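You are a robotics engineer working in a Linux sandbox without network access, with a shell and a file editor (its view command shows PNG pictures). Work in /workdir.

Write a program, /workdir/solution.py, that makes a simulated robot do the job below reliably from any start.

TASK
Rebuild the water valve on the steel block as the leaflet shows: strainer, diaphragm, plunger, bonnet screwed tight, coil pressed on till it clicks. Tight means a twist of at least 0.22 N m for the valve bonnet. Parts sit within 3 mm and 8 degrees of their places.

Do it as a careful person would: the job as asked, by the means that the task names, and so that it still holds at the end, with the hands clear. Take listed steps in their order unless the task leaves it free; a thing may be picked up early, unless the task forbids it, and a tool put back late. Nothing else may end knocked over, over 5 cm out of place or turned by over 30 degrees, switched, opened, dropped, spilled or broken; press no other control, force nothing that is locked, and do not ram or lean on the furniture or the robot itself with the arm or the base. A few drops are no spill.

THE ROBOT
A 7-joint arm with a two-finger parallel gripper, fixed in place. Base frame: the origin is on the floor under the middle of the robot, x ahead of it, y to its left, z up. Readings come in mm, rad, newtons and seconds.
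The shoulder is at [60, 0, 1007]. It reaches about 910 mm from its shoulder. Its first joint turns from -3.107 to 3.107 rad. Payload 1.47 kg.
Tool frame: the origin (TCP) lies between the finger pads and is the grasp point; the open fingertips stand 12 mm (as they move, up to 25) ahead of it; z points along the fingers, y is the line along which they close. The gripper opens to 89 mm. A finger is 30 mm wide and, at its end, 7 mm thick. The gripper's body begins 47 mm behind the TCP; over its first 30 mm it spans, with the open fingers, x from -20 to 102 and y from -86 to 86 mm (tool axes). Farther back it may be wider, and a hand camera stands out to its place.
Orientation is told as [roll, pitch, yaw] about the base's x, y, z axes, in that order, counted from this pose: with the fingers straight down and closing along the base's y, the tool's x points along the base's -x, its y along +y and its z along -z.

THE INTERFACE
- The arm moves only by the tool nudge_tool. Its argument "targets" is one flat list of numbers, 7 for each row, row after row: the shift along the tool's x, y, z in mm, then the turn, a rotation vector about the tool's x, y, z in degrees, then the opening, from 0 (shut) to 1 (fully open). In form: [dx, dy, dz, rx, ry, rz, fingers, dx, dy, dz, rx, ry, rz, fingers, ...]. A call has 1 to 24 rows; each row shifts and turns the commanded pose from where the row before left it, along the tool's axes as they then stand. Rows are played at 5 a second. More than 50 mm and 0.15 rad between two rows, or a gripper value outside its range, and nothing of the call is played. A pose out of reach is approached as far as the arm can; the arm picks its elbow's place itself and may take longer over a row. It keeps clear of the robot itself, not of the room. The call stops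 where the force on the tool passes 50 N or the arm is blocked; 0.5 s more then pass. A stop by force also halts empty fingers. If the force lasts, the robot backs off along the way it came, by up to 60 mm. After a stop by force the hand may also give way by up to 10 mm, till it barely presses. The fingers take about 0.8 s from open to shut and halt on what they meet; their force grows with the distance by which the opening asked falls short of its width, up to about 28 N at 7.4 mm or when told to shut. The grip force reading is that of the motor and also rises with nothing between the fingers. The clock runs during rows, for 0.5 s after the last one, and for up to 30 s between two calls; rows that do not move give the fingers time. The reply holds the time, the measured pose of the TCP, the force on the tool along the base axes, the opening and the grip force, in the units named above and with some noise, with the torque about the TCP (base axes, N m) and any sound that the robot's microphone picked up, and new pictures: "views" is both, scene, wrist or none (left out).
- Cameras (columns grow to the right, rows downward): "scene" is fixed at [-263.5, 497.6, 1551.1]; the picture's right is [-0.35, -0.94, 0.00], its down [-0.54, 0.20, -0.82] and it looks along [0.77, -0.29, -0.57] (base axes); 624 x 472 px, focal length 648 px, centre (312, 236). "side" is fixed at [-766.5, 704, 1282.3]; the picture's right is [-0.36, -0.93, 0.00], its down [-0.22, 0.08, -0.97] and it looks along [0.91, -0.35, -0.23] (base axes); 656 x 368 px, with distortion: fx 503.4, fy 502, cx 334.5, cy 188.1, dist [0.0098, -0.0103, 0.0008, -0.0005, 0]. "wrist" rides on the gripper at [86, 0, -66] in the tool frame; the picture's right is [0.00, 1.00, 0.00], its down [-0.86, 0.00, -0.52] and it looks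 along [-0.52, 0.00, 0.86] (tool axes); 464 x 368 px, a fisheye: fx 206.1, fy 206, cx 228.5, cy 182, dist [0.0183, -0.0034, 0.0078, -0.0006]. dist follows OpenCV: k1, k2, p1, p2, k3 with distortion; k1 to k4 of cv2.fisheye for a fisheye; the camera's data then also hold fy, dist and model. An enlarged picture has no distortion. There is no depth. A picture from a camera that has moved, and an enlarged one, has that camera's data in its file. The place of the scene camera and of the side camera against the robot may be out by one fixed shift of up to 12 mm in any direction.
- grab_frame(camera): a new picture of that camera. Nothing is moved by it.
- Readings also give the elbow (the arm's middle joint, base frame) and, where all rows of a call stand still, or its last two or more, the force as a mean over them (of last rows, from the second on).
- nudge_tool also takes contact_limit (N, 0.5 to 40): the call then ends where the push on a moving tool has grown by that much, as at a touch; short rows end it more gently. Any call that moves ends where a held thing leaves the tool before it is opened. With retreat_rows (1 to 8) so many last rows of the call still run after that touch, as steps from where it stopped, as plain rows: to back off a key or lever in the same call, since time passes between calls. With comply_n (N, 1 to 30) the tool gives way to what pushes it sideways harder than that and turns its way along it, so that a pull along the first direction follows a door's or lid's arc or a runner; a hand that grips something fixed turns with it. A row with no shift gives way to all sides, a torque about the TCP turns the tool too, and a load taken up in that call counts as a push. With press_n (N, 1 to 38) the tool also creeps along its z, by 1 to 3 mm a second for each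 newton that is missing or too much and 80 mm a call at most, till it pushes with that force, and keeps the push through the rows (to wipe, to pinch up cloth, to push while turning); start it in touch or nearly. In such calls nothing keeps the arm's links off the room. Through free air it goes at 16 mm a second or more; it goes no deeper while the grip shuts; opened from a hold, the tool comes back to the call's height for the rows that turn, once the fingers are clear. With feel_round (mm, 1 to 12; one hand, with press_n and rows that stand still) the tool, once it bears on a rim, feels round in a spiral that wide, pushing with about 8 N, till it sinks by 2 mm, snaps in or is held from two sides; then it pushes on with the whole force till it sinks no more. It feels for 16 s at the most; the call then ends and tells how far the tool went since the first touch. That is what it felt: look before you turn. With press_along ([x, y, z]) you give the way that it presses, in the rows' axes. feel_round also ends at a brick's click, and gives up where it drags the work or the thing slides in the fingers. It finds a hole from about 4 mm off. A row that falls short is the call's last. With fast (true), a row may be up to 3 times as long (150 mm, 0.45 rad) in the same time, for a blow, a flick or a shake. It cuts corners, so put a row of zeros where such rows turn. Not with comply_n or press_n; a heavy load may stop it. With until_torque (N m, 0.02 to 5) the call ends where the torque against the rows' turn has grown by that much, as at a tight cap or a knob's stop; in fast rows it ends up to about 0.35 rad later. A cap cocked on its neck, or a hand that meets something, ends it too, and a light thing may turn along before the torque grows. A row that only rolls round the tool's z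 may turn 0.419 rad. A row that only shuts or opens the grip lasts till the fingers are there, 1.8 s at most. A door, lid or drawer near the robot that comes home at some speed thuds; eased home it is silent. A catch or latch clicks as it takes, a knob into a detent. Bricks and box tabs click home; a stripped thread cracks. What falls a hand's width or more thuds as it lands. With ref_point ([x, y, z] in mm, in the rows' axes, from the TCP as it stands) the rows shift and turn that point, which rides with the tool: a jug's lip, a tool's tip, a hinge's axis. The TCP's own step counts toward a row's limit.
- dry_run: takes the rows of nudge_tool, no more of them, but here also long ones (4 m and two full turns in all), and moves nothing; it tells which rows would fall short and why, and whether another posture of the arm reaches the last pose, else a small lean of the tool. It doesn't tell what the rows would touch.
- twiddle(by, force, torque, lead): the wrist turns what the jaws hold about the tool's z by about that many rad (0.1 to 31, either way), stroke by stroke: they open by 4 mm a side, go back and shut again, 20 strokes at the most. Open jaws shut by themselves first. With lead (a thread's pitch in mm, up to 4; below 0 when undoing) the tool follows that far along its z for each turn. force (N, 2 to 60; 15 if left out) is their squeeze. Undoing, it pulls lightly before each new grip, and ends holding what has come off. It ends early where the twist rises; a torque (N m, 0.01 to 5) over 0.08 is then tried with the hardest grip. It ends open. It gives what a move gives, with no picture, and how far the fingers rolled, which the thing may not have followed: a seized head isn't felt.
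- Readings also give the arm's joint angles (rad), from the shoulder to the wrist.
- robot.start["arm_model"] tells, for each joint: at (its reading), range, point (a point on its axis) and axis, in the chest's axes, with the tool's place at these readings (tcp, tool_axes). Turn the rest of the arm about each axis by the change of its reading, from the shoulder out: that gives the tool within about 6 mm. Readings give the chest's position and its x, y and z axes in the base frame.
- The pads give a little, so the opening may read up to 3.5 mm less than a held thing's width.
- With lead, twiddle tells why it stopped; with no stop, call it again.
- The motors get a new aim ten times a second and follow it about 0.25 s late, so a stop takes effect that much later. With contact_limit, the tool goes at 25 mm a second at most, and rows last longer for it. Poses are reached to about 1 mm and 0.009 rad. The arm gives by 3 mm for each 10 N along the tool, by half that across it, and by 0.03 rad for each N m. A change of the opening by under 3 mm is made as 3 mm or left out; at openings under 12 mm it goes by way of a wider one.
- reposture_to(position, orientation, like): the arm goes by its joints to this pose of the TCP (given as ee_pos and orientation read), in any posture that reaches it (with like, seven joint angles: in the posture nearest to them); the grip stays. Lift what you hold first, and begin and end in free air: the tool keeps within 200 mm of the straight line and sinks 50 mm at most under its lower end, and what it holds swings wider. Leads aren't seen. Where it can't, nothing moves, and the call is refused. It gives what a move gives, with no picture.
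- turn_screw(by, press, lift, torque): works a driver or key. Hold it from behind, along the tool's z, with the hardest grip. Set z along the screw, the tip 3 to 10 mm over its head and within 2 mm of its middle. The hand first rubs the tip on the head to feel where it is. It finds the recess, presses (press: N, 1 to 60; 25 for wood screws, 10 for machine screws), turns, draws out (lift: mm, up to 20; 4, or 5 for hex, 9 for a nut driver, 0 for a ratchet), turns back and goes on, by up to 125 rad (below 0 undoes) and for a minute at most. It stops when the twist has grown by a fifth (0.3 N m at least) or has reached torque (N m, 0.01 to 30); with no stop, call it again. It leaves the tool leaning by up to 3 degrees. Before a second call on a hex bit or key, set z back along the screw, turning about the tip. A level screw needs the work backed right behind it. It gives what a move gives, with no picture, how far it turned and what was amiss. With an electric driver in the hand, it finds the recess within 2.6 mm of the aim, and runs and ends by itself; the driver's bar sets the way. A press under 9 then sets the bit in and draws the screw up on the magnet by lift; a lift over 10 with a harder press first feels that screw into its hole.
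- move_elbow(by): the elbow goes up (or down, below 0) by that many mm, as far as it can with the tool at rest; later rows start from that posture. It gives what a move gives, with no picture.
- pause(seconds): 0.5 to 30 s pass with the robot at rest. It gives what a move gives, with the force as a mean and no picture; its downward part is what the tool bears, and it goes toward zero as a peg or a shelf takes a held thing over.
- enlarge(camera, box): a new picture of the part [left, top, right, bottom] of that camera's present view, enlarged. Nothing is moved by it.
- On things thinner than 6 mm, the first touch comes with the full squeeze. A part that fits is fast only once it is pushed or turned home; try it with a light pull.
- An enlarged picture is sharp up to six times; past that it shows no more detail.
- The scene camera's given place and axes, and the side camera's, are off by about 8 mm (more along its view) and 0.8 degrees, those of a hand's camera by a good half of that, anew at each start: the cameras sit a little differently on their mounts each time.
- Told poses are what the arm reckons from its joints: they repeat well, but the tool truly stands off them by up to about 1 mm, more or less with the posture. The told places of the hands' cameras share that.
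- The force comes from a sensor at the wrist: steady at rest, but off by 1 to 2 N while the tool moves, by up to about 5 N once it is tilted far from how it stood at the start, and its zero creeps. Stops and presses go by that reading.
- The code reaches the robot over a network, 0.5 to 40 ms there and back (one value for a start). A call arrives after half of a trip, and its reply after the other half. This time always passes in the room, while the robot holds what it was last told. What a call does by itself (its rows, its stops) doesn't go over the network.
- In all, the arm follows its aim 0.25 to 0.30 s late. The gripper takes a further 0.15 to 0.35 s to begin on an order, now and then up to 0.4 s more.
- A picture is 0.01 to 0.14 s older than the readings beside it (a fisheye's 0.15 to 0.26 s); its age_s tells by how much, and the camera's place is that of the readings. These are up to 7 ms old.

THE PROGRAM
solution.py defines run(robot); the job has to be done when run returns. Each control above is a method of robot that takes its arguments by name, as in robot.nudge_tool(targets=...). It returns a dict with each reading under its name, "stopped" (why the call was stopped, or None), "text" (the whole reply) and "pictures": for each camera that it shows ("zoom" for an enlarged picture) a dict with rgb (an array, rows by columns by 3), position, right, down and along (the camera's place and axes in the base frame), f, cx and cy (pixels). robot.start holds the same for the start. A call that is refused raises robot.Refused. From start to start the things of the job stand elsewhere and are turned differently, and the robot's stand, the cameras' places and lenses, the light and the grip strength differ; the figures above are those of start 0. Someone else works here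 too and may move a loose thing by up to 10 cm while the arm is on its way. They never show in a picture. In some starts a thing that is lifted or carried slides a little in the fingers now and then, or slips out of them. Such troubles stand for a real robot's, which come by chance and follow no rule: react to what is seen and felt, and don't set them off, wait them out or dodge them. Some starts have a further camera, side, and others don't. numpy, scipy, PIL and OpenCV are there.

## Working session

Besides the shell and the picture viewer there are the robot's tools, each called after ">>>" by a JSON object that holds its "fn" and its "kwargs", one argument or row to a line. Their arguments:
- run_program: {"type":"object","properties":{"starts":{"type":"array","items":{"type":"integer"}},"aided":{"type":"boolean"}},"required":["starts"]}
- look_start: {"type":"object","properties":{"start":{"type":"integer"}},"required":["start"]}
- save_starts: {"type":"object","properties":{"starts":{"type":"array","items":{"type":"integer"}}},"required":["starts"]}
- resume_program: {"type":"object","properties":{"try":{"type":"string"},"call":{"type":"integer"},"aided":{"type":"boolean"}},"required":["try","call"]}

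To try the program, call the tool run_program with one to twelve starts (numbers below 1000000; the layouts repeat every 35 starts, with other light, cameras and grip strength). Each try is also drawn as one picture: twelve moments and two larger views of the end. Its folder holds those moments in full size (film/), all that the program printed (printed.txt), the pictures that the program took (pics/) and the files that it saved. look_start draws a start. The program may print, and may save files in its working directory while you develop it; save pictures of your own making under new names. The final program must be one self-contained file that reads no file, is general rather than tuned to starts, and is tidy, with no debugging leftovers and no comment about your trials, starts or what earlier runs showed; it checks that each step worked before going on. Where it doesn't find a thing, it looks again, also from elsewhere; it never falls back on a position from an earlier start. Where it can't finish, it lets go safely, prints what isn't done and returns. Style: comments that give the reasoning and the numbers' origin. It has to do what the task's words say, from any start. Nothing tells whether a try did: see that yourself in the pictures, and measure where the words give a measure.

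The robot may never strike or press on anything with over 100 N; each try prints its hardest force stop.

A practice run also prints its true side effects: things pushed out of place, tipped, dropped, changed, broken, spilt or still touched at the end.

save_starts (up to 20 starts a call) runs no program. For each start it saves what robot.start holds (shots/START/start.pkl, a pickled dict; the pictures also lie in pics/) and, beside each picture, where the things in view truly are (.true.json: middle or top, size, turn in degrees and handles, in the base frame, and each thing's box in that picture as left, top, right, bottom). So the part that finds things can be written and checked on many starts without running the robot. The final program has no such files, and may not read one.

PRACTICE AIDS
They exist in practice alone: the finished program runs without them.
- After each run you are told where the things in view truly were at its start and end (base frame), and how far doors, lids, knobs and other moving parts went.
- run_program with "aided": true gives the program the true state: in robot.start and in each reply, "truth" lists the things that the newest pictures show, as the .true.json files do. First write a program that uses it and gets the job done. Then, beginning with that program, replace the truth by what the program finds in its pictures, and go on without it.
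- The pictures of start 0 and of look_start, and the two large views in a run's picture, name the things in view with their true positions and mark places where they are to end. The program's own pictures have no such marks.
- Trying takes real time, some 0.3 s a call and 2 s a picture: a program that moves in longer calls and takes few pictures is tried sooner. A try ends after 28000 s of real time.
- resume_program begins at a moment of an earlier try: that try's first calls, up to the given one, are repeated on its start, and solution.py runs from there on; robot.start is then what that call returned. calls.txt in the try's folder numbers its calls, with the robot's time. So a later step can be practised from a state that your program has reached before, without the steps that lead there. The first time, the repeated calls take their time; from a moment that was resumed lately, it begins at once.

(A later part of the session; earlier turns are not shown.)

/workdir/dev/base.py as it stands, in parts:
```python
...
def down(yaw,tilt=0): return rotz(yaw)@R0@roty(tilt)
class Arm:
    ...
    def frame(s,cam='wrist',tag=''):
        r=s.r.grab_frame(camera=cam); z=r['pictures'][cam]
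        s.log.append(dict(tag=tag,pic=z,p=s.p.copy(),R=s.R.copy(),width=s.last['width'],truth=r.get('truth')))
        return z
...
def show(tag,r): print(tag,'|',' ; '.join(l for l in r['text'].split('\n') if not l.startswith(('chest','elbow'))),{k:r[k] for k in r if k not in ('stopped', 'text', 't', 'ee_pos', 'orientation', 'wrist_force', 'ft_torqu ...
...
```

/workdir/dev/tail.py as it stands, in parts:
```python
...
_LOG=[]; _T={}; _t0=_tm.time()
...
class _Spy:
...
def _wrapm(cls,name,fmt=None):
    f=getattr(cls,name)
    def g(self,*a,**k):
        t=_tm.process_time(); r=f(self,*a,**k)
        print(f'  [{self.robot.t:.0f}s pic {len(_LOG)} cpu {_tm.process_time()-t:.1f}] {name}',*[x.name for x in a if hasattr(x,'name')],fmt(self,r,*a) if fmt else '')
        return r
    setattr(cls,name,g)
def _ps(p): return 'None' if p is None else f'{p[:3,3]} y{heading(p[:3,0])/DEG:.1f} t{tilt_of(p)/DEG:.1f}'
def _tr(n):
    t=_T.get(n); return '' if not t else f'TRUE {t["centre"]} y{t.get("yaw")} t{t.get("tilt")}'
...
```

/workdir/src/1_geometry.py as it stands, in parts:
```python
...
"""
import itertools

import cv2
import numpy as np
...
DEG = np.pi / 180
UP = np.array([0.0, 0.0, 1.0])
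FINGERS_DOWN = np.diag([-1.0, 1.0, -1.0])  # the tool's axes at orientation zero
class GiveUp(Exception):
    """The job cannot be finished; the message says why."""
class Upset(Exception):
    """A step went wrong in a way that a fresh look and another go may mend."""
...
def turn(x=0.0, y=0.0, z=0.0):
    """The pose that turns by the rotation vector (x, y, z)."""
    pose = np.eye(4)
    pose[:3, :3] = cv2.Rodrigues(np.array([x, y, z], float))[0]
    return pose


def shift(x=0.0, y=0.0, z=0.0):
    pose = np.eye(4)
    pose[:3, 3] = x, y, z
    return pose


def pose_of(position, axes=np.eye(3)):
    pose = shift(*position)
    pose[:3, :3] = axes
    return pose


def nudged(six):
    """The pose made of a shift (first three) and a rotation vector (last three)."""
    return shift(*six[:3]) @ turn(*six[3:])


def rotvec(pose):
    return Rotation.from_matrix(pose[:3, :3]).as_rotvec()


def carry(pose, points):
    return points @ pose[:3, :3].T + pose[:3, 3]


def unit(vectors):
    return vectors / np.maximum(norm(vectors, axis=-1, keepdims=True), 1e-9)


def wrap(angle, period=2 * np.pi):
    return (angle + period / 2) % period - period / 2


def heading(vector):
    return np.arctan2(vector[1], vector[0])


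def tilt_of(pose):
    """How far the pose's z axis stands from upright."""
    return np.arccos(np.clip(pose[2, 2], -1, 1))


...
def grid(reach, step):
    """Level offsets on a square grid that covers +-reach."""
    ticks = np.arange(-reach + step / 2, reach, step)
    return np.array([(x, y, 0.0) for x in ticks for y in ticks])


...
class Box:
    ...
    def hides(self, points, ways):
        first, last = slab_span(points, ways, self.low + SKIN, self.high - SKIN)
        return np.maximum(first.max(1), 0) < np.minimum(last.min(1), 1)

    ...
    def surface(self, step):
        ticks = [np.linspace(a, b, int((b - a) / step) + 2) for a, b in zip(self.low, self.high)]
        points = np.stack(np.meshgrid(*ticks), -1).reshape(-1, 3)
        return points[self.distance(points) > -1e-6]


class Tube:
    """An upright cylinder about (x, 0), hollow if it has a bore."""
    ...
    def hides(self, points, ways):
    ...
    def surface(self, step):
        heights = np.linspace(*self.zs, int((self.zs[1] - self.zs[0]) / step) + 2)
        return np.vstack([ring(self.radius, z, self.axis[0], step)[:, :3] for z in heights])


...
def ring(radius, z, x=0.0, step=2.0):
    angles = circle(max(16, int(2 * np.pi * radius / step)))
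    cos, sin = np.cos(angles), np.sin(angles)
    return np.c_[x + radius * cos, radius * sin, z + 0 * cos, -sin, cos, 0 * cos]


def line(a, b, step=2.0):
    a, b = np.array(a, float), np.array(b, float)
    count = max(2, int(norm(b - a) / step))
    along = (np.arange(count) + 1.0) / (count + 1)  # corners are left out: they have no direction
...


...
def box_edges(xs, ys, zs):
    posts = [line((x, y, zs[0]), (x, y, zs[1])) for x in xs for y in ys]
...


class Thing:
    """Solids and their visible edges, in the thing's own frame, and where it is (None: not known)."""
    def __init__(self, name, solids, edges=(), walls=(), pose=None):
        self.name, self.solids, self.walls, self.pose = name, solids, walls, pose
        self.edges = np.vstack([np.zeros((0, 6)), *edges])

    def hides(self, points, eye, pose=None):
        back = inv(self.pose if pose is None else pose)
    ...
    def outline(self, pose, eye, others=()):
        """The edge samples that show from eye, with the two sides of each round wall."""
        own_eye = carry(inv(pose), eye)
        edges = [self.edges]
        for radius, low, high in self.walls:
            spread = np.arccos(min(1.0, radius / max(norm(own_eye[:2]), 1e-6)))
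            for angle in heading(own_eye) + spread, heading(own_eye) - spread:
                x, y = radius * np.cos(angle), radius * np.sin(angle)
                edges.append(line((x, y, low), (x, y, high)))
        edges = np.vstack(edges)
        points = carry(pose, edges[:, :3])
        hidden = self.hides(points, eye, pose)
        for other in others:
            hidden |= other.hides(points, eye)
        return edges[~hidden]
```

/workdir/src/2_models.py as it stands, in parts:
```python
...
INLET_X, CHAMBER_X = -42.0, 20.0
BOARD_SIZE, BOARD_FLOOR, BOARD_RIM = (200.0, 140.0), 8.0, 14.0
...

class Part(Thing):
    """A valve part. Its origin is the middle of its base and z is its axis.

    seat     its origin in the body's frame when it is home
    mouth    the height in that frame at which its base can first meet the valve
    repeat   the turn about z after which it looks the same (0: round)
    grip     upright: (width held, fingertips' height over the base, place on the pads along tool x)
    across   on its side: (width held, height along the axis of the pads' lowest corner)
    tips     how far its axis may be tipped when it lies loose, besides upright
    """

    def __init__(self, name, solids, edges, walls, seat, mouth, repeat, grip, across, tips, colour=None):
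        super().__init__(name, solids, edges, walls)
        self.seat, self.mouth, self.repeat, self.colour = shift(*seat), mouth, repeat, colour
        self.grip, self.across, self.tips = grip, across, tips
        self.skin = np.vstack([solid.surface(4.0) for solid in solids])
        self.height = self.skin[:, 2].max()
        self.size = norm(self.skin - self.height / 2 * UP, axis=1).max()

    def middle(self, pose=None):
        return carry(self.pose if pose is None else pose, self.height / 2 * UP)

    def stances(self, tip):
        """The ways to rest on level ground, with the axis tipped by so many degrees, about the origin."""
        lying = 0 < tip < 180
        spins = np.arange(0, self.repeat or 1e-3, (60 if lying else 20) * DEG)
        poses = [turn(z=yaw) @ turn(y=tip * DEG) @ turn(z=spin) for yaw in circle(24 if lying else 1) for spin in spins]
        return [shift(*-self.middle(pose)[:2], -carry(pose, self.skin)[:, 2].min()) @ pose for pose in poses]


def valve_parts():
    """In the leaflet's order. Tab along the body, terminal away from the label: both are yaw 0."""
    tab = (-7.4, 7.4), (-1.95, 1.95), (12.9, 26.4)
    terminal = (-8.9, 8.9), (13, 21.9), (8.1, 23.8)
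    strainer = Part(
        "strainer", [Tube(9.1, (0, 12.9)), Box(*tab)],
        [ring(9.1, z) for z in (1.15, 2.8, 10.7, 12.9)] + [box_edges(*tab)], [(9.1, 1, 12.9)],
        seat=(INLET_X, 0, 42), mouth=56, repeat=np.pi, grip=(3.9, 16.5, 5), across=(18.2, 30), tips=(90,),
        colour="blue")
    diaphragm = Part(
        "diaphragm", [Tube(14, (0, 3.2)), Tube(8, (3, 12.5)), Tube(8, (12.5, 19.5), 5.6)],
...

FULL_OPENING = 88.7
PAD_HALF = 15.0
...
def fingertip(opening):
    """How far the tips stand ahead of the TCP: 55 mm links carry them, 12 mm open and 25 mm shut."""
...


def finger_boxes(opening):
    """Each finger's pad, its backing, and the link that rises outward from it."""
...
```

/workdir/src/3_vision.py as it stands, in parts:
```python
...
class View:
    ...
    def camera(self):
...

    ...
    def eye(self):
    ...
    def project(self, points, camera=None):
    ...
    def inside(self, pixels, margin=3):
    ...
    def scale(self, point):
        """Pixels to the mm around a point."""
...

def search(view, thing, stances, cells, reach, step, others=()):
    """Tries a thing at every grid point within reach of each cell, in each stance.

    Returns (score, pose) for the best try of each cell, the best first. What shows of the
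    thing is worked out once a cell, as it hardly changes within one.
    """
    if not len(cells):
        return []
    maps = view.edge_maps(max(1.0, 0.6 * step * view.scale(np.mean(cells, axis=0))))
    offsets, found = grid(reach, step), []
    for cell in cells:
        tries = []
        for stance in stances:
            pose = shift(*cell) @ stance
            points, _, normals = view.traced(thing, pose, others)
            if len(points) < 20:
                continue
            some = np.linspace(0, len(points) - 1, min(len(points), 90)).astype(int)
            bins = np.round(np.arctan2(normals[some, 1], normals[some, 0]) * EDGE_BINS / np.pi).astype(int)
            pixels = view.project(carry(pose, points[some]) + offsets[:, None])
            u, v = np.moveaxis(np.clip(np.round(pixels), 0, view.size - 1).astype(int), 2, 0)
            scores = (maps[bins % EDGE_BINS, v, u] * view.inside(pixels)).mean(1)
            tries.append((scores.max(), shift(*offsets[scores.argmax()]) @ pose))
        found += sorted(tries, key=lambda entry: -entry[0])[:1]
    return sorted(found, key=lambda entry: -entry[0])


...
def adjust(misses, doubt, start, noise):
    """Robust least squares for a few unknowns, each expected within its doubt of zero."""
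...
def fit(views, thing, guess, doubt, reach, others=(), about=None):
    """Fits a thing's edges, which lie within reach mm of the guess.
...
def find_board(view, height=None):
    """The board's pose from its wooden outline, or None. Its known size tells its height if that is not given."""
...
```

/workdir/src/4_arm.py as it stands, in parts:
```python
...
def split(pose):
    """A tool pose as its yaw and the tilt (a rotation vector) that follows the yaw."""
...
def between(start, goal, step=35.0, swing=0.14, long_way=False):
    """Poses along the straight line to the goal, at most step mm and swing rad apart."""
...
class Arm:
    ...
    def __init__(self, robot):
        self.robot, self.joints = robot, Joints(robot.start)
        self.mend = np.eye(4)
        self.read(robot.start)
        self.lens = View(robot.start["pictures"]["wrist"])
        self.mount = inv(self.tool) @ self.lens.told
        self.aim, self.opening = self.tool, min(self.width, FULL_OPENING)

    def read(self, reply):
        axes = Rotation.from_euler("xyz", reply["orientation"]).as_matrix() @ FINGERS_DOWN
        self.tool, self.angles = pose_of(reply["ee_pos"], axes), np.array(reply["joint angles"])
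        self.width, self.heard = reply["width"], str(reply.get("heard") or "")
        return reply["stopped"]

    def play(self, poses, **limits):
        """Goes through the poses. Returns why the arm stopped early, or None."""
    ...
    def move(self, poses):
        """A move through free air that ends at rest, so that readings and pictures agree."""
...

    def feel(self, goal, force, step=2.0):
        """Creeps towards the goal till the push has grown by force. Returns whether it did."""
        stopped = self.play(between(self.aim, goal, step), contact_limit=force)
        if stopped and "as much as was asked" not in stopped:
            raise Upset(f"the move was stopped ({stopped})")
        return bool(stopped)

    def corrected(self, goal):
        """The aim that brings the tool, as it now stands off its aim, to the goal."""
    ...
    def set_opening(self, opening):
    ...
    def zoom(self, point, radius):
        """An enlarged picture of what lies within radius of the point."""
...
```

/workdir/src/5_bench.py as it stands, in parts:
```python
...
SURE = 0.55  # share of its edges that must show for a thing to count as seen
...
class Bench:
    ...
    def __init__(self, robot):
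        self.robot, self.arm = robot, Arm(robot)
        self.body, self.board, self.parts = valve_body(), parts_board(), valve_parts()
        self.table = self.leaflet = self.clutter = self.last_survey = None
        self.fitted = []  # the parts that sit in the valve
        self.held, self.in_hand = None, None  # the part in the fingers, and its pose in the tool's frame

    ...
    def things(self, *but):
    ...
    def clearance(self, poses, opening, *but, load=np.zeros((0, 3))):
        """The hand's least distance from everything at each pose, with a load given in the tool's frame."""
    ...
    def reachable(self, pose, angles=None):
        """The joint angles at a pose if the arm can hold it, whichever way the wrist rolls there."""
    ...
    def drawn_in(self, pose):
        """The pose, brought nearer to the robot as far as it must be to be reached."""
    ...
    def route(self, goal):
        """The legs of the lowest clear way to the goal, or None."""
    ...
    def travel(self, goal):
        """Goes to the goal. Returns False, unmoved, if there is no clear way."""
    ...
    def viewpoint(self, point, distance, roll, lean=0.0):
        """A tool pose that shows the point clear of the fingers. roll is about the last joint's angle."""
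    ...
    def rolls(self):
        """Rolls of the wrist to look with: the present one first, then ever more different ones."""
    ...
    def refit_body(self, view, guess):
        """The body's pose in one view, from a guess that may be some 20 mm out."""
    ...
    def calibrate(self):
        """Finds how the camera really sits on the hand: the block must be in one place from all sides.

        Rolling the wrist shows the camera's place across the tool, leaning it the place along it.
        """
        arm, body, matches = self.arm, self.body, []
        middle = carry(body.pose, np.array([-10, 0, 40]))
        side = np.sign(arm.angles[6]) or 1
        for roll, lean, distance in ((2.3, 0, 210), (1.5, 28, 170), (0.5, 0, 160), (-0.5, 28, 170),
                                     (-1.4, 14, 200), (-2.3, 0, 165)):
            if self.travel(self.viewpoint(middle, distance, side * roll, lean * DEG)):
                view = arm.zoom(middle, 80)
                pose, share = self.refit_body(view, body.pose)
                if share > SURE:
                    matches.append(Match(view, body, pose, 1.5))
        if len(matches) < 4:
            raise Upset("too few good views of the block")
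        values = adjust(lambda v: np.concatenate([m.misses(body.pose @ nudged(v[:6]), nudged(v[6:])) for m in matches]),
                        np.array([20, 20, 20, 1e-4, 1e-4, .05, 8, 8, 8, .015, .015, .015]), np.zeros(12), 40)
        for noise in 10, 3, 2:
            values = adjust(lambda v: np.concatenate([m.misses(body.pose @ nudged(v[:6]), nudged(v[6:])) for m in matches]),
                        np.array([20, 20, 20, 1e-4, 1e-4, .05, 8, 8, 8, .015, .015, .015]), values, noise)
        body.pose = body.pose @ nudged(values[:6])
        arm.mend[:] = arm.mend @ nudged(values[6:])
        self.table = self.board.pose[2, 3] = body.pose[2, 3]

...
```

```bash
cd /workdir; python3 - <<'E'
import re
def sub(f,a,b,c=1):
    s=open(f).read(); assert s.count(a)>=1,(f,a); open(f,'w').write(s.replace(a,b) if c==0 else s.replace(a,b,c))
f='src/1_geometry.py'
sub(f,'import itertools\n\n','from functools import partial\n\n')
sub(f,'''        self.edges = np.vstack([np.zeros((0, 6)), *edges])
''','''        self.edges = np.vstack([np.zeros((0, 6)), *edges])
        self.squeeze = 1.0  # a soft thing is narrower along its y while it is held
''')
sub(f,'''        points = carry(pose, edges[:, :3])
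        hidden = self.hides(points, eye, pose)
        for other in others:
            hidden |= other.hides(points, eye)
        return edges[~hidden]
''','''        edges = edges[~self.hides(carry(pose, edges[:, :3]), eye, pose)] * np.tile([1, self.squeeze, 1], 2)
        for other in others:
            edges = edges[~other.hides(carry(pose, edges[:, :3]), eye)]
        return edges
''')
f='src/2_models.py'
s=open(f).read()
a=s.index('class Part(Thing)'); b=s.index('FULL_OPENING = ')
s=s[:a]+'''class Part(Thing):
    """A valve part. Its origin is the middle of its base and z is its axis.

    seat     its origin in the body's frame when it has been put in
    mouth    the height in that frame at which its base can first meet the valve
    grip     from above: (width held, fingertips' height over the base, place on the pads along tool x)
    waists   from the side: (width held, from, to along the axis)
    tips     the angles from upright, in degrees, at which it can also come to rest
    rights   the lean, in degrees, from which it safely rocks upright: well short of its tipping point
    key      the edges that show its turn about z, and repeat the turn after which it looks the same
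    give     how far a soft part is squeezed; rigid ones get the full grip
    """

    def __init__(self, name, solids, edges, walls, seat, mouth, grip, waists, tips, rights,
                 colour=None, key=(), repeat=0.0, give=None):
        super().__init__(name, solids, [*edges, *key], walls)
        self.seat, self.mouth, self.grip, self.waists = shift(*seat), mouth, grip, waists
        self.tips, self.rights, self.colour, self.give = tips, rights * DEG, colour, give
        self.key, self.repeat = Thing("key", solids, key), repeat
        self.skin = np.vstack([solid.surface(4.0) for solid in solids])
        self.height = self.skin[:, 2].max()
        self.size = norm(self.skin - self.height / 2 * UP, axis=1).max()
        self.mirages = []  # places where it seemed to be, but a closer look said no

    def middle(self, pose=None):
        return carry(self.pose if pose is None else pose, self.height / 2 * UP)

    def spins(self, degrees):
        return [turn(z=spin) for spin in np.arange(0, self.repeat or 1e-3, degrees * DEG)]

    def resting(self, pose):
        """The pose moved so that the part's middle is over the origin and it touches the ground there."""
        return shift(*-self.middle(pose)[:2], -carry(pose, self.skin)[:, 2].min()) @ pose

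    def stances(self, tip):
        """The ways to rest on level ground with the axis tipped by so many degrees."""
        lying = 0 < tip < 180
        return [self.resting(turn(z=yaw) @ turn(y=tip * DEG) @ spin)
                for yaw in circle(24 if lying else 1) for spin in self.spins(60 if lying else 20)]


def valve_parts():
    """In the leaflet's order. Tab along the body, terminal away from the label: both are yaw 0."""
    tab = (-7.4, 7.4), (-1.95, 1.95), (12.9, 26.4)
    terminal = (-8.9, 8.9), (13, 21.9), (8.1, 23.8)
    pins = [line((x, 22, 18.4), (x, 28, 18.4), 1.5) for x in (-5.4, -4.6, 4.6, 5.4)]
    strainer = Part(
        "strainer", [Tube(9.1, (0, 12.9)), Box(*tab)],
        [ring(9.1, z) for z in (1.15, 2.8, 10.7, 12.9)], [(9.1, 1, 12.9)],
        seat=(INLET_X, 0, 42), mouth=56, grip=(3.9, 16.5, 5), waists=[(18.2, 1, 12.9)], tips=(90,), rights=24,
        colour="blue", key=[box_edges(*tab)], repeat=np.pi)
    diaphragm = Part(
        "diaphragm", [Tube(14, (0, 3.2)), Tube(8, (3, 12.5)), Tube(8, (12.5, 19.5), 5.6)],
        [ring(14, 3), ring(8, 4.1), ring(8, 20.1), ring(5.55, 18.9)], [(8, 4.1, 20)],
        seat=(CHAMBER_X, 0, 44), mouth=54, grip=(16, 12.5, 4), waists=[(16, 4, 20), (28, 0, 3.2)],
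        tips=(110, 180), rights=48, colour="black", give=2.5)
    plunger = Part(
        "plunger", [Tube(5, (0, 26.8)), Tube(3.8, (26, 28))],
        [ring(5, z, step=1.5) for z in (0.8, 12.8, 14.4, 26.8)] + [ring(3.8, 28, step=1.5)], [(5, 1, 26.8)],
        seat=(CHAMBER_X, 0, 57), mouth=64, grip=(10, 13, 5), waists=[(10, 1, 26.8)], tips=(90,), rights=10)
    bonnet = Part(
        "bonnet", [Tube(22.7, (0, 19), 19), Tube(22.7, (12, 19)), Tube(13, (19, 23)), Tube(7.5, (23, 54.5)),
                   Tube(5.9, (54, 56))],
        [ring(23, 0.3), ring(23, 19.1), ring(13, 23.1), ring(13, 20.1), ring(7.5, 23.1), ring(7.5, 54.5),
         ring(5.9, 56)], [(23, 0.5, 19), (7.5, 23, 54.5)],
        seat=(CHAMBER_X, 0, 51), mouth=86, grip=(46, 8, 0), waists=[(15, 24, 54.5)], tips=(90, 113), rights=20)
    coil = Part(
        "coil", [Tube(16, (0, 27.2), 8), Box(*terminal)],
        [ring(16, z) for z in (2.85, 25.15, 27.15)] + [ring(8, 28), ring(8, 0)], [(16, 1, 27)],
        seat=(CHAMBER_X, 0, 67.8), mouth=100, grip=(32, 9, 0), waists=[(32, 1, 27)], tips=(90, 180), rights=28,
        colour="red", key=[box_edges(*terminal), *pins], repeat=2 * np.pi)
    return [strainer, diaphragm, plunger, bonnet, coil]


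'''+s[b:]
open(f,'w').write(s)

f='src/3_vision.py'
sub(f,'''def search(view, thing, stances, cells, reach, step, others=()):
    """Tries a thing at every grid point within reach of each cell, in each stance.

    Returns (score, pose) for the best try of each cell, the best first. What shows of the
    thing is worked out once a cell, as it hardly changes within one.
    """''','''def search(view, thing, stances, cells, reach, step, others=(), plane=np.eye(3)):
    """Tries a thing at every grid point within reach of each cell, in each stance.

    The grid is level, or spanned by the first two rows of plane. Returns (score, pose) for the
    best try of each cell, the best first. What shows of the thing is worked out once a cell,
    as it hardly changes within one.
    """''')
sub(f,'offsets, found = grid(reach, step), []','offsets, found = grid(reach, step) @ plane, []')

f='src/4_arm.py'
sub(f,'''        self.mend = np.eye(4)
''','''        self.mend, self.heard = np.eye(4), ""
''')
sub(f,'''        self.width, self.heard = reply["width"], str(reply.get("heard") or "")
''','''        self.width = reply["width"]
        self.heard += str(reply.get("heard") or "")
''')
sub(f,'''    def feel(self, goal, force, step=2.0):
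        """Creeps towards the goal till the push has grown by force. Returns whether it did."""
        stopped = self.play(between(self.aim, goal, step), contact_limit=force)
''','''    def feel(self, *goals, force, step=2.0):
        """Creeps through the goals till the push has grown by force. Returns whether it did."""
        poses = [pose for a, b in zip((self.aim, *goals), goals) for pose in between(a, b, step)]
        stopped = self.play(poses, contact_limit=force)
''')
f='src/5_bench.py'
s=open(f).read()
a=s.index('        values = adjust(lambda v: np.concatenate([m.misses(body.pose'); b=s.index('        body.pose = body.pose @ nudged(values[:6])')
s=s[:a]+'''
        def misses(values):
            return np.concatenate([m.misses(body.pose @ nudged(values[:6]), nudged(values[6:])) for m in matches])

        # The block lies flat on the table; the mount is good to some 5 mm and half a degree.
        doubt, values = np.array([20, 20, 20, 1e-4, 1e-4, .05, 8, 8, 8, .015, .015, .015]), np.zeros(12)
        for noise in 40, 10, 3, 2:
            values = adjust(misses, doubt, values, noise)
'''+s[b:]
open(f,'w').write(s)
E
cat > src/6_finder.py <<'E'
# ---------------------------------------------------------------- finding the parts

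SEEN = 0.42  # the share for the small parts, whose shiny walls hide many of their edges


def level_frame(pose):
    """The frame of a lying part: z along its axis, y level, x downward."""
    y = unit(np.cross(UP, pose[:3, 2]))
    return pose_of(pose[:3, 3], np.c_[np.cross(y, pose[:3, 2]), y, pose[:3, 2]])


def is_lying(pose):
    return abs(pose[2, 2]) < 0.8


class Finder(Bench):
    """Finds and measures the parts: loose, in the fingers, and in the valve."""

    def loose(self):
        return [part for part in self.parts if part not in self.fitted and part is not self.held]

    def ground(self, point):
        """The height of what lies under a point: the board's floor, the block or the table."""
        for thing in self.board, self.body:
            slab = thing.solids[0]
            if slab.distance(carry(inv(thing.pose), np.r_[point[:2], self.table + 4])) < 0:
                return self.table + slab.high[2]
        return self.table

    def fit_resting(self, view, part, guess, reach):
        """Fits a part that keeps its stance and its height: that fixes its distance from one camera."""
        others = self.things(part, self.board, self.body)
        if is_lying(guess):
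            return fit([view], part, guess, [.5, 3, 3, .15, .04, .3], reach, others, level_frame(guess))
        return fit([view], part, guess, [3, 3, .3, .015, .015, .1], reach, others)

    def turn_key(self, view, part, pose, others=()):
        """The pose turned about the part's axis to where its tab or terminal shows best."""
        stances = [pose_of((0, 0, 0), pose[:3, :3]) @ spin for spin in part.spins(4)]
        for _, best in search(view, part.key, stances, [pose[:3, 3]], 0.4, 0.8, others) if part.repeat else []:
            return best
        return pose

    def measure(self, part, guess):
        """A close look at a loose part within 8 mm of the guess. Returns its pose and share."""
        middle = part.middle(guess)
        view = self.arm.zoom(middle, part.size + 16)
        others = self.things(part, self.board, self.body)
        yaws = (-.2, -.1, 0, .1, .2) if is_lying(guess) else (0,)
        stances = [turn(z=yaw) @ shift(*-middle) @ guess @ spin for yaw in yaws for spin in part.spins(20)]
        tries = [self.fit_resting(view, part, pose, 1.5)
                 for _, pose in [(0, guess)] + search(view, part, stances, [middle], 8, 1, others)]
        pose, share = max(tries, key=lambda entry: entry[1])
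        if part.repeat:
            pose, share = self.fit_resting(view, part, self.turn_key(view, part, pose, others), 1.0)
        return pose, share

    def cells_for(self, part, view, centre):
        """The squares of ground, 35 mm wide, on which the view may show the part."""
        cells = np.r_[centre[:2], self.table] + grid(175, 35)
        cells = cells[view.inside(view.project(cells)) & (norm(cells - self.arm.joints.shoulder, axis=1) < 900)]
        if part.colour:
            side = int(45 * view.scale(centre))
            amount = cv2.boxFilter(view.colour(part.colour).astype(np.float32), -1, (side, side))
            u, v = np.clip(view.project(cells + 15 * UP), 0, view.size - 1).astype(int).T
            cells = cells[amount[v, u] > 0.005]
        return [np.r_[cell[:2], height] for cell in cells
                for height in {self.ground(cell + corner) for corner in grid(35, 35)}]

    def hunt(self, part, view, centre):
        """Searches a wide view for a part in every stance, and checks the best finds close up."""
        cells, others = self.cells_for(part, view, centre), self.things(part, self.board)
        best, most = None, SEEN
        for tip in (0, *part.tips):
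            finds = []
            for score, pose in search(view, part, part.stances(tip), cells, 17.5, 2.5, others)[:12]:
                skin, middle = carry(pose, part.skin), part.middle(pose)
                stands = abs(skin[:, 2].min() - self.ground(middle)) < 2
                if stands and all(other.distance(skin).min() > -3 for other in others):
                    pose, share = self.fit_resting(view, part, pose, 2.5)
                    doubts = 0.1 * sum(norm(middle - place) < 10 for place in part.mirages)
                    finds.append((score + share - doubts, doubts, pose))
            checked = []
            for worth, doubts, pose in sorted(finds, key=lambda entry: -entry[0]):
                if worth > 0.75 and len(checked) < 3 and all(norm(pose[:3, 3] - place) > 6 for place in checked):
                    checked.append(pose[:3, 3])
                    pose, share = self.measure(part, pose)
                    if share - doubts > most:
                        best, most = pose, share - doubts
                    if most > 0.62:  # no chance match of edges is that good
                        return best
        return best

    def survey_from(self, centre, roll):
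        """Checks every loose part in view, and hunts for those whose place is not known."""
        if not self.travel(self.viewpoint(centre, 280, roll)):
            return
        view = self.last_survey = self.arm.zoom(centre, 185)
        board = find_board(view, self.table)
        self.board.pose = self.board.pose if board is None else board
        for part in self.loose():
            if part.pose is not None and view.inside(view.project(part.middle()), 20):
                pose, share = self.fit_resting(view, part, part.pose, 1.5)
                if share < SURE:
                    pose, share = self.measure(part, part.pose)
                part.pose = pose if share > SEEN else None
        # The plunger's rings would match the bigger parts too, so those are ruled out first.
        for part in sorted(self.loose(), key=lambda part: (not part.colour, -part.size)):
            if part.pose is None:
                part.pose = self.hunt(part, view, centre)

    def survey(self, part):
        """Looks from more and more places till the part is found."""
        board, body = self.board.pose[:3, 3], self.body.pose[:3, 3]
        last = board if part.pose is None and self.lost_at is None else self.lost_at
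        last = np.r_[(part.middle() if part.pose is not None else last)[:2], self.table]
        first = board if norm(last - board) < 130 else last
        wider = [(board + body) / 2 + carry(turn(z=angle), np.array([240, 0, 0])) for angle in circle(6)]
        for count, centre in enumerate([first, first, board, body, (board + body) / 2, *wider]):
            before = self.last_survey
            for roll in self.rolls()[count % 2:]:
                if self.last_survey is before:
                    self.survey_from(centre, roll)
            if part.pose is not None and (count or all(other.pose is not None for other in self.loose())):
                return
        raise Upset(f"the {part.name} is nowhere to be seen")

    def track_body(self, view):
        """Measures the valve afresh in this posture of the arm, whose own small errors then cancel."""
        others = self.things(self.body, self.board)
        pose, share = fit([view], self.body, self.body.pose, [1.5, 1.5, .3, 0, 0, .01], 2.5, others)
        if share < SURE:
            pose, share = self.refit_body(view, self.body.pose)
            if share < SURE:
                raise Upset("the valve is not where it was")
        self.move_body(pose)

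    def move_body(self, pose):
        """The block stays flat on the table, and what is fitted goes with it."""
        pose = shift(*pose[:2, 3], self.table) @ turn(z=heading(pose[:3, 0]))
        for part in self.fitted:
            part.pose = pose @ inv(self.body.pose) @ part.pose
        self.body.pose = pose

    def see_in_hand(self):
        """Measures how the held part sits between the pads. It can slide along them and swing about y."""
        arm, part = self.arm, self.held
        guess = arm.tool @ self.in_hand
        view = arm.zoom(part.middle(guess), part.size + 16)
        pivot = arm.tool @ shift(z=fingertip(arm.width) - 8)
        others, spin = self.things(part, self.board, self.body), 0.05 if part.repeat > np.pi else 0.01
        pose, share = fit([view], part, guess, [1, .4, .5, .008, .015, spin], 1.5, others, pivot)
        stances = [pivot @ turn(y=swing * DEG) @ inv(pivot) @ guess for swing in range(-30, 31, 6)]
        stances = [shift(*-pivot[:3, 3]) @ stance for stance in stances]
        for _, slid in search(view, part, stances, [pivot[:3, 3]], 11, 1, others, arm.tool[:3, [0, 2, 1]].T):
            slid, better = fit([view], part, slid, [3, .5, 4, .01, .1, spin], 2, others, pivot)
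            if better > share + 0.06:
                pose, share = slid, better
        if share < 0.3:
            raise Upset(f"the {part.name} is not as it was in the fingers")
        part.pose, self.in_hand = pose, inv(arm.tool) @ pose

    def seated(self, part, seat):
        """Whether the part is at this pose in the body's frame, judged from two sides.

        If it is found near there, its pose is kept either way.
        """
        arm, views = self.arm, []
        part.pose = self.body.pose @ seat
        for roll in self.rolls():
            # One view from above and a slanting one, which tells the height.
            lean, distance = (25 * DEG, 150) if views else (0, 170)
            if len(views) < 2 and self.travel(self.viewpoint(part.middle(), distance, roll, lean)):
                self.track_body(arm.zoom(self.body.pose[:3, 3] + 30 * UP, 95))
                views.append(arm.zoom(part.middle(), part.size + 12))
        if len(views) < 2:
            raise Upset(f"there is no clear view of the {part.name}")
        home, others = self.body.pose @ seat, self.things(part, self.board)
        guesses = [shift(z=rise) @ self.turn_key(views[0], part, home, others) for rise in (0, 3, 7)]
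        tries = [fit(views, part, guess, [2, 2, 2, .06, .06, .1], 2.5, others) for guess in guesses]
        pose, share = max(tries, key=lambda entry: entry[1])
        part.pose = pose if share > SEEN else None
        off = inv(home) @ pose
        askew = max(tilt_of(off), abs(wrap(heading(off[:3, 0]), part.repeat)) if part.repeat else 0)
        # Two thirds of the task's 3 mm and 8 degrees; the rest is left for the error of measuring.
        return share > SEEN and norm(part.middle(off) - part.middle(np.eye(4))) < 2 and askew < 5.3 * DEG
E
cat > src/7_hands.py <<'E'
# ---------------------------------------------------------------- handling

LEANS = np.array([0, 9, -9, 16, -16, 24, -24]) * DEG  # of the hand against a part's axis, to gain reach
STEEPEST = 62 * DEG  # a hand tilted further over the table would touch it with the box on its back
HOVER = 7.0  # between a carried part and what it is to meet


def top_grip(part, spin, lean):
    """The tool's pose in the part's frame. Leaning lowers one end of the pads, so they hold higher up."""
    width, height, ahead = part.grip
    axes = turn(z=spin) @ pose_of((0, 0, 0), FINGERS_DOWN) @ turn(y=lean)
    return shift(z=height + 12 * np.tan(abs(lean))) @ axes @ shift(-ahead, 0, -fingertip(width))


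def grip_spins(part):
    """The tab is held by its flats, the coil clear of its terminal, a round part any way."""
    if part.repeat == np.pi:
        return circle(2)
    if part.repeat:
        return np.array([-90, -70, -110, 90, 70, 110]) * DEG
    return circle(18)


class Hands(Finder):
    """Takes parts up and puts them down."""

    def take(self, part, pose, width):
        """Grips the part with the tool at this pose, after a last look at it from just above."""
        arm, grip = self.arm, inv(part.pose) @ pose
        opening = self.opening_for(part, pose, width)
        arm.set_opening(max(opening, arm.opening))
        if not self.travel(self.standing_off(part, pose)):
            raise Upset(f"there is no clear way to the {part.name}")
        arm.set_opening(opening)
        found, share = self.measure(part, part.pose)
        if share < SEEN - 0.07:
            part.mirages.append(part.middle())
            self.lost_at, part.pose = part.middle(), None
            raise Upset(f"the {part.name} is not where it was")
        # The fingers follow the part's axis, and its turn about it only where they hold it by its key.
        change = np.cross(part.pose[:3, 2], found[:3, 2]) * is_lying(found)
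        if part.repeat and not is_lying(found):
            change = wrap(heading(found[:3, 0]) - heading(part.pose[:3, 0]), part.repeat) * UP
        pose = shift(*part.middle(found)) @ turn(*change) @ shift(*-part.middle()) @ pose
        part.pose = found
        if norm(change) > 20 * DEG or self.clearance([pose], opening, part)[0] < 0.5:
            raise Upset(f"the {part.name} has moved")
        above = pose @ shift(z=-0.8 * norm(pose[:3, 3] - arm.aim[:3, 3]))
        if arm.feel(arm.corrected(above), arm.corrected(pose), force=5, step=3):
            raise Upset(f"the fingers met something beside the {part.name}")
        self.shut_on(part, width)
        self.held, self.in_hand = part, inv(arm.tool) @ found
        self.in_hand[1, 3] -= part.middle(self.in_hand)[1]  # the fingers have centred it
        if part.give:
            self.in_hand = self.in_hand @ turn(z=heading(self.in_hand[1, :2]) - np.pi / 2)
            part.squeeze = arm.width / width
        self.lift()

    def shut_on(self, part, width):
        self.arm.set_opening(width - part.give if part.give else 0)
        # The pads' give hides up to 3.5 mm of the width, but empty fingers read under 1.
        if not max(width - 4.5, 1.2) < self.arm.width < width + 2:
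            raise Upset(f"the fingers did not get the {part.name}")

    def opening_for(self, part, pose, width):
        """Up to 9 mm of room a side, less where a neighbour is nearer than that."""
        way = [pose @ shift(z=-back) for back in (0, 12, 25)]
        return max((width + 2 * room for room in (9, 6, 4)),
                   key=lambda opening: min(self.clearance(way, opening, part).min(), (opening - width) / 2 + 3))

    def standing_off(self, part, pose):
        """Drawn back along the fingers till the part is 12 mm past their tips, in full view."""
        nearest = carry(inv(pose) @ part.pose, part.skin)[:, 2].min()
        return pose @ shift(z=nearest - 25 - 12)

    def lift(self):
        """Straight up till the held part is clear of the ground, or of the valve if it was in it."""
        arm, part = self.arm, self.held
        base = carry(arm.tool @ self.in_hand, part.skin)[:, 2].min()
        in_valve = norm((part.middle(arm.tool @ self.in_hand) - (self.body.pose @ part.seat)[:3, 3])[:2]) < 25
        rise = self.table + part.mouth + HOVER - base if in_valve else self.table + BOARD_RIM + 12 - base
        if rise > 0:
            arm.move(between(arm.aim, shift(z=rise) @ arm.aim, 8))

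    def let_go(self, room=6.0):
        """Opens the fingers by so much a side and draws them back past the part."""
        arm, part = self.arm, self.held
        part.pose, width = arm.tool @ self.in_hand, arm.width / part.squeeze
        self.held, part.squeeze = None, 1.0
        arm.set_opening(width + 2 * room + 1)
        arm.move(between(arm.aim, self.standing_off(part, arm.aim), 8))

    def placings(self, part, in_hand):
        """The spins of the part at its seat for which the hand is in reach and clear, least roll first."""
        home = self.body.pose @ part.seat
        rise = shift(z=part.mouth + HOVER - part.seat[2, 3])
        spins = np.arange(0, 2 * np.pi - 0.01, part.repeat or 20 * DEG)
        poses = [(spin, home @ turn(z=spin) @ inv(in_hand)) for spin in spins]
        for spin, pose in sorted(poses, key=lambda entry: norm(rotvec(inv(self.arm.aim) @ entry[1]))):
            gaps = self.clearance([pose, rise @ pose], part.grip[0] + 13, part)
            if gaps[0] > 0.5 and gaps[1] > 5 and all(self.reachable(p) is not None for p in (rise @ pose, pose)):
                yield spin

    def pick(self, part):
        """Takes an upright part from above, with the least lean that suits both here and the valve."""
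        width, options = part.grip[0], []
        upright = part.pose if tilt_of(part.pose) > 4 * DEG else shift(*part.pose[:3, 3]) @ turn(z=heading(part.pose[:3, 0]))
        for lean in LEANS:
            for rank, spin in enumerate(grip_spins(part)):
                pose = upright @ top_grip(part, spin, lean)
                gap = self.clearance([pose @ shift(z=-back) for back in (0, 15, 30)], width + 10, part).min()
                roll = norm(rotvec(inv(self.arm.aim) @ pose))
                if gap > 1:
                    options.append((min(gap, 8) - abs(lean) / DEG / 3 - (0.5 * rank if part.repeat else 0.3 * roll), pose))
        for _, pose in sorted(options, key=lambda entry: -entry[0]):
            if self.reachable(pose) is not None and self.route(self.standing_off(part, pose)):
                if next(self.placings(part, inv(pose) @ upright), None) is not None:
                    return self.take(part, pose, width)
        raise Upset(f"there is no room to take the {part.name}")

    def side_grips(self, part):
        """(worth, tool pose, width) for the grips from which a toppled part can be set upright.

        The fingers close across the axis, and lean over the part's top end: what they lean now,
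        they need not tilt later.
        """
        tip, ground = tilt_of(part.pose), self.ground(part.middle())
        bearings = [heading(part.pose[:3, 2])] if is_lying(part.pose) else circle(8)
        skin = carry(part.pose, part.skin)
        for (width, low, high), bearing, lean in product(part.waists, bearings, np.arange(0, 45, 5) * DEG):
            left = max(0, tip - lean - STEEPEST)  # the lean with which it would be set down
            if left > part.rights and is_lying(part.pose):
                continue
            waist = carry(part.pose, np.linspace(low, high, 20)[:, None] * UP)
            fingers = np.vstack([box.surface(3.0) for box in finger_boxes(width + 3)[::5]])
            upright = turn(z=bearing) @ turn(y=left - tip) @ turn(z=-bearing)
            for flip, along in product((0, np.pi), range(-24, 25, 2)):
                axes = turn(z=bearing) @ turn(y=lean) @ turn(z=flip) @ pose_of((0, 0, 0), FINGERS_DOWN)
                pose = shift(*waist.mean(0)) @ axes @ shift(along, 0, 10 - fingertip(width))
                pose = pose @ shift(z=min(0, carry(pose, fingers)[:, 2].min() - ground - 1.5) / np.cos(lean))
                x, _, z = carry(inv(pose), waist).T
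                held = np.mean((np.abs(x) < PAD_HALF - 1) & (z < fingertip(width) - 1.5)) * (high - low)
                spare = carry(upright @ pose, fingers)[:, 2].min() - carry(upright, skin)[:, 2].min()
                if held > 2.5 and spare > 1.5 and part.distance(carry(pose, fingers)).min() > 1:
                    yield min(held, 16) + min(spare, 4) - left / DEG / 3, pose, width

    def stand_up(self, part):
        """Turns a toppled part upright; one that is upside down goes onto its side first."""
        for _, pose, width in sorted(self.side_grips(part), key=lambda entry: -entry[0]):
            way = [pose @ shift(z=-back) for back in (0, 15, 30)]
            if self.clearance(way, width + 8, part).min() > 0.8 and self.reachable(pose) is not None:
                if self.route(self.standing_off(part, pose)):
                    spot = part.middle()
                    self.take(part, pose, width)
                    self.see_in_hand()
                    return self.put_down([spot])
        raise Upset(f"there is no room to take the toppled {part.name}")

    def blank_spots(self, radius):
        """Places on the board's floor where the last survey shows bare wood, those in the open first."""
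        view = self.last_survey
        spots = carry(self.board.pose, grid(100, 20) + BOARD_FLOOR * UP)
        spots = spots[(np.abs(carry(inv(self.board.pose), spots)[:, :2]) < np.array(BOARD_SIZE) / 2 - radius - 8).all(1)]
        marks = (view.steepness > max(4.0, 4 * view.grain)) | ~view.colour("wood")
        room = cv2.distanceTransform((~cv2.morphologyEx(marks.astype(np.uint8), cv2.MORPH_OPEN, np.ones((2, 2))).astype(bool)).astype(np.uint8), cv2.DIST_L2, 3)
        spots = spots[view.inside(view.project(spots))]
        u, v = view.project(spots).astype(int).T
        room = room[v, u] / view.scale(self.board.pose[:3, 3])
        return [spots[i] for i in np.argsort(-room)[:8] if room[i] > radius]

    def put_down(self, spots=()):
        """Sets the held part on a free spot, as upright as the hand can tilt, and lets go."""
        arm, part = self.arm, self.held
        slant = np.arctan2(self.in_hand[0, 2], -self.in_hand[2, 2])  # the tilt of the hand that rights it
        spots = [*spots, *self.blank_spots(norm(part.skin[:, :2], axis=1).max() + 3)]
        for most in STEEPEST, STEEPEST - 5 * DEG, STEEPEST - 12 * DEG, 0:
            options = []
            for (rank, spot), yaw in product(enumerate(spots), circle(12)):
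                axes = turn(z=yaw) @ pose_of((0, 0, 0), FINGERS_DOWN) @ turn(y=np.clip(slant, -most, most))
                pose = shift(*spot[:2], self.ground(spot)) @ part.resting(axes @ self.in_hand) @ inv(self.in_hand)
                way = [shift(z=10) @ pose @ shift(z=-back) for back in (0, 30, 60)]
                gap = min(self.clearance(way, arm.width + 13).min(),
                          self.distance(carry(way[0] @ self.in_hand, part.skin)).min())
                if gap > 8 and self.clearance([pose], arm.width + 13)[0] > 0.8:
                    options.append((norm(rotvec(inv(arm.aim) @ pose)) + 0.3 * rank, pose))
            for _, pose in sorted(options, key=lambda entry: entry[0]):
                if all(self.reachable(pose @ shift(z=-back)) is not None for back in (0, 60)):
                    if self.travel(shift(z=10) @ pose):
                        arm.feel(arm.corrected(shift(z=-4) @ pose), force=3, step=1)
                        self.let_go()
                        part.pose = shift(*part.middle()[:2], self.ground(part.middle())) @ part.stances(0)[0]
                        return
        raise Upset(f"there is no room to put the {part.name} down")
E
sed -i 's/^from functools import partial$/from functools import partial\nfrom itertools import product/' src/1_geometry.py
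sed -i 's/self.table = self.leaflet = self.clutter = self.last_survey = None/self.table = self.leaflet = self.clutter = self.last_survey = self.lost_at = None/' src/5_bench.py
cat > src/8_job.py <<'E'
# ---------------------------------------------------------------- the job

TIGHT_AT, PITCH = 43.5, 2.15  # the bonnet's base over the table when it is home, and its thread
TWIST = 0.35  # N m: 0.22 are asked, and the reading is a rough one; the pads slip at about twice this
RIBS = 20
CLICKED_AT = 66.5  # the coil's base once its clip has taken
ATTEMPTS = 7


class Job(Hands):
    def insert(self, part):
        """Lowers the held part into its seat, by sight and then by feel, and lets go."""
        arm = self.arm
        rise = part.mouth + HOVER - part.seat[2, 3]

        def pose_at(height, spin, offset=(0, 0)):
            return self.body.pose @ part.seat @ shift(*offset, height) @ turn(z=spin) @ inv(self.in_hand)

        def sight():
            self.see_in_hand()
            self.track_body(arm.zoom(self.body.pose[:3, 3] + 30 * UP, 80))
            return inv(self.body.pose @ part.seat) @ part.pose

        self.see_in_hand()
        spin = next((s for s in self.placings(part, self.in_hand) if self.travel(pose_at(rise, s))), None)
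        if spin is None:
            raise Upset(f"there is no clear way to the valve with the {part.name}")
        # Where it catches on a rim although it seems in line, it is tried a little to each side.
        for offset in (0, 0), (0, 0), (1.2, 0), (-1.2, 0), (0, 1.2), (0, -1.2):
            for _ in range(3):
                off = sight()
                if norm(off[:2, 3]) < 3 and tilt_of(off) < 3 * DEG and off[2, 3] > rise - HOVER + 3:
                    break
                if not self.travel(pose_at(rise, spin)):
                    raise Upset(f"the {part.name} has slid too far in the fingers")
            if self.clearance([pose_at(0, spin)], arm.width)[0] < 0:
                raise Upset(f"the {part.name} has slid too far in the fingers")
            arm.feel(*[arm.corrected(pose_at(height, spin, offset)) for height in (rise - HOVER + 2, -3)], force=4)
            if sight()[2, 3] < 1.5:
                return self.let_go()
            self.lift()
        raise Upset(f"the {part.name} does not go in")

    def install(self, part):
        """Fetches a part, puts it in and makes sure that it is there."""
        if self.near_valve(part) and self.seated(part, part.seat):
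            return self.fitted.append(part)
        if not self.near_valve(part):
            self.survey(part)
        for _ in range(3):
            if tilt_of(part.pose) > 35 * DEG:
                self.stand_up(part)
                self.survey(part)
        if tilt_of(part.pose) > 35 * DEG:
            raise Upset(f"the {part.name} does not stay upright")
        self.pick(part)
        self.insert(part)
        if not self.seated(part, part.seat):
            raise Upset(f"the {part.name} does not sit right")
        self.fitted.append(part)

    def near_valve(self, part):
        return part.pose is not None and norm((part.middle() - (self.body.pose @ part.seat)[:3, 3])[:2]) < 25

    def arc(self, bonnet):
        """The longest run of grips round the bonnet, clockwise, that are in reach and clear all the way down."""
        best, opening = [], bonnet.grip[0] + 14
        outward = heading(bonnet.pose[:3, 3] - self.arm.joints.shoulder) - heading(self.body.pose[:3, 0])
        for lean in LEANS:
            grips = []
            for roll in np.arange(-2.6, 2.61, 0.13):
                grip = top_grip(bonnet, outward - np.pi - roll, lean)
                ends = [self.body.pose @ shift(CHAMBER_X, 0, z) @ grip for z in (TIGHT_AT, bonnet.seat[2, 3] + 3)]
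                clear = self.clearance(ends, opening, bonnet).min() > 4
                grips = grips + [grip] if clear and all(self.reachable(pose) is not None for pose in ends) else []
                best = grips if len(grips) > len(best) else best
            if len(best) > 15:
                break
        if len(best) < 5:
            raise Upset("there is no room to turn the bonnet")
        return best

    def read_bonnet(self, bonnet):
        """The bonnet's height in the body's frame, and the turn of its ribs within their spacing."""
        self.track_body(self.arm.zoom(self.body.pose[:3, 3] + 30 * UP, 80))
        view = self.arm.zoom(bonnet.middle(), bonnet.size + 6)
        axis = self.body.pose @ shift(CHAMBER_X)
        guesses = [axis @ shift(z=bonnet.pose[2, 3] - self.table + dz) for dz in (0, -1.5, 1.5)]
        tries = [fit([view], bonnet, guess, [.15, .15, 2, .004, .004, 0], 1.5) for guess in guesses]
        bonnet.pose, share = max(tries, key=lambda entry: entry[1])
        if share < SEEN:
            raise Upset("the bonnet does not sit square on the valve")
        angles = heading(carry(inv(axis), view.eye)) + np.linspace(-1, 1, 120) * 2 * np.pi / RIBS * 2
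        wall = np.array([np.c_[23 * np.cos(angles), 23 * np.sin(angles), z + 0 * angles] for z in range(5, 16, 2)])
        pixels = view.project(carry(bonnet.pose, wall)).astype(np.float32)
        shade = cv2.remap(view.rgb.mean(2).astype(np.float32), pixels, None, cv2.INTER_LINEAR).mean(0)
        ribs = np.angle(np.sum(np.gradient(shade) * np.hanning(len(shade)) * np.exp(1j * RIBS * angles))) / RIBS
        return bonnet.pose[2, 3] - self.table, ribs

    def screw_down(self, bonnet):
        """Turns the bonnet home stroke by stroke.

        Ribs snatching at the pads also make the torque jump, so a torque alone proves nothing.
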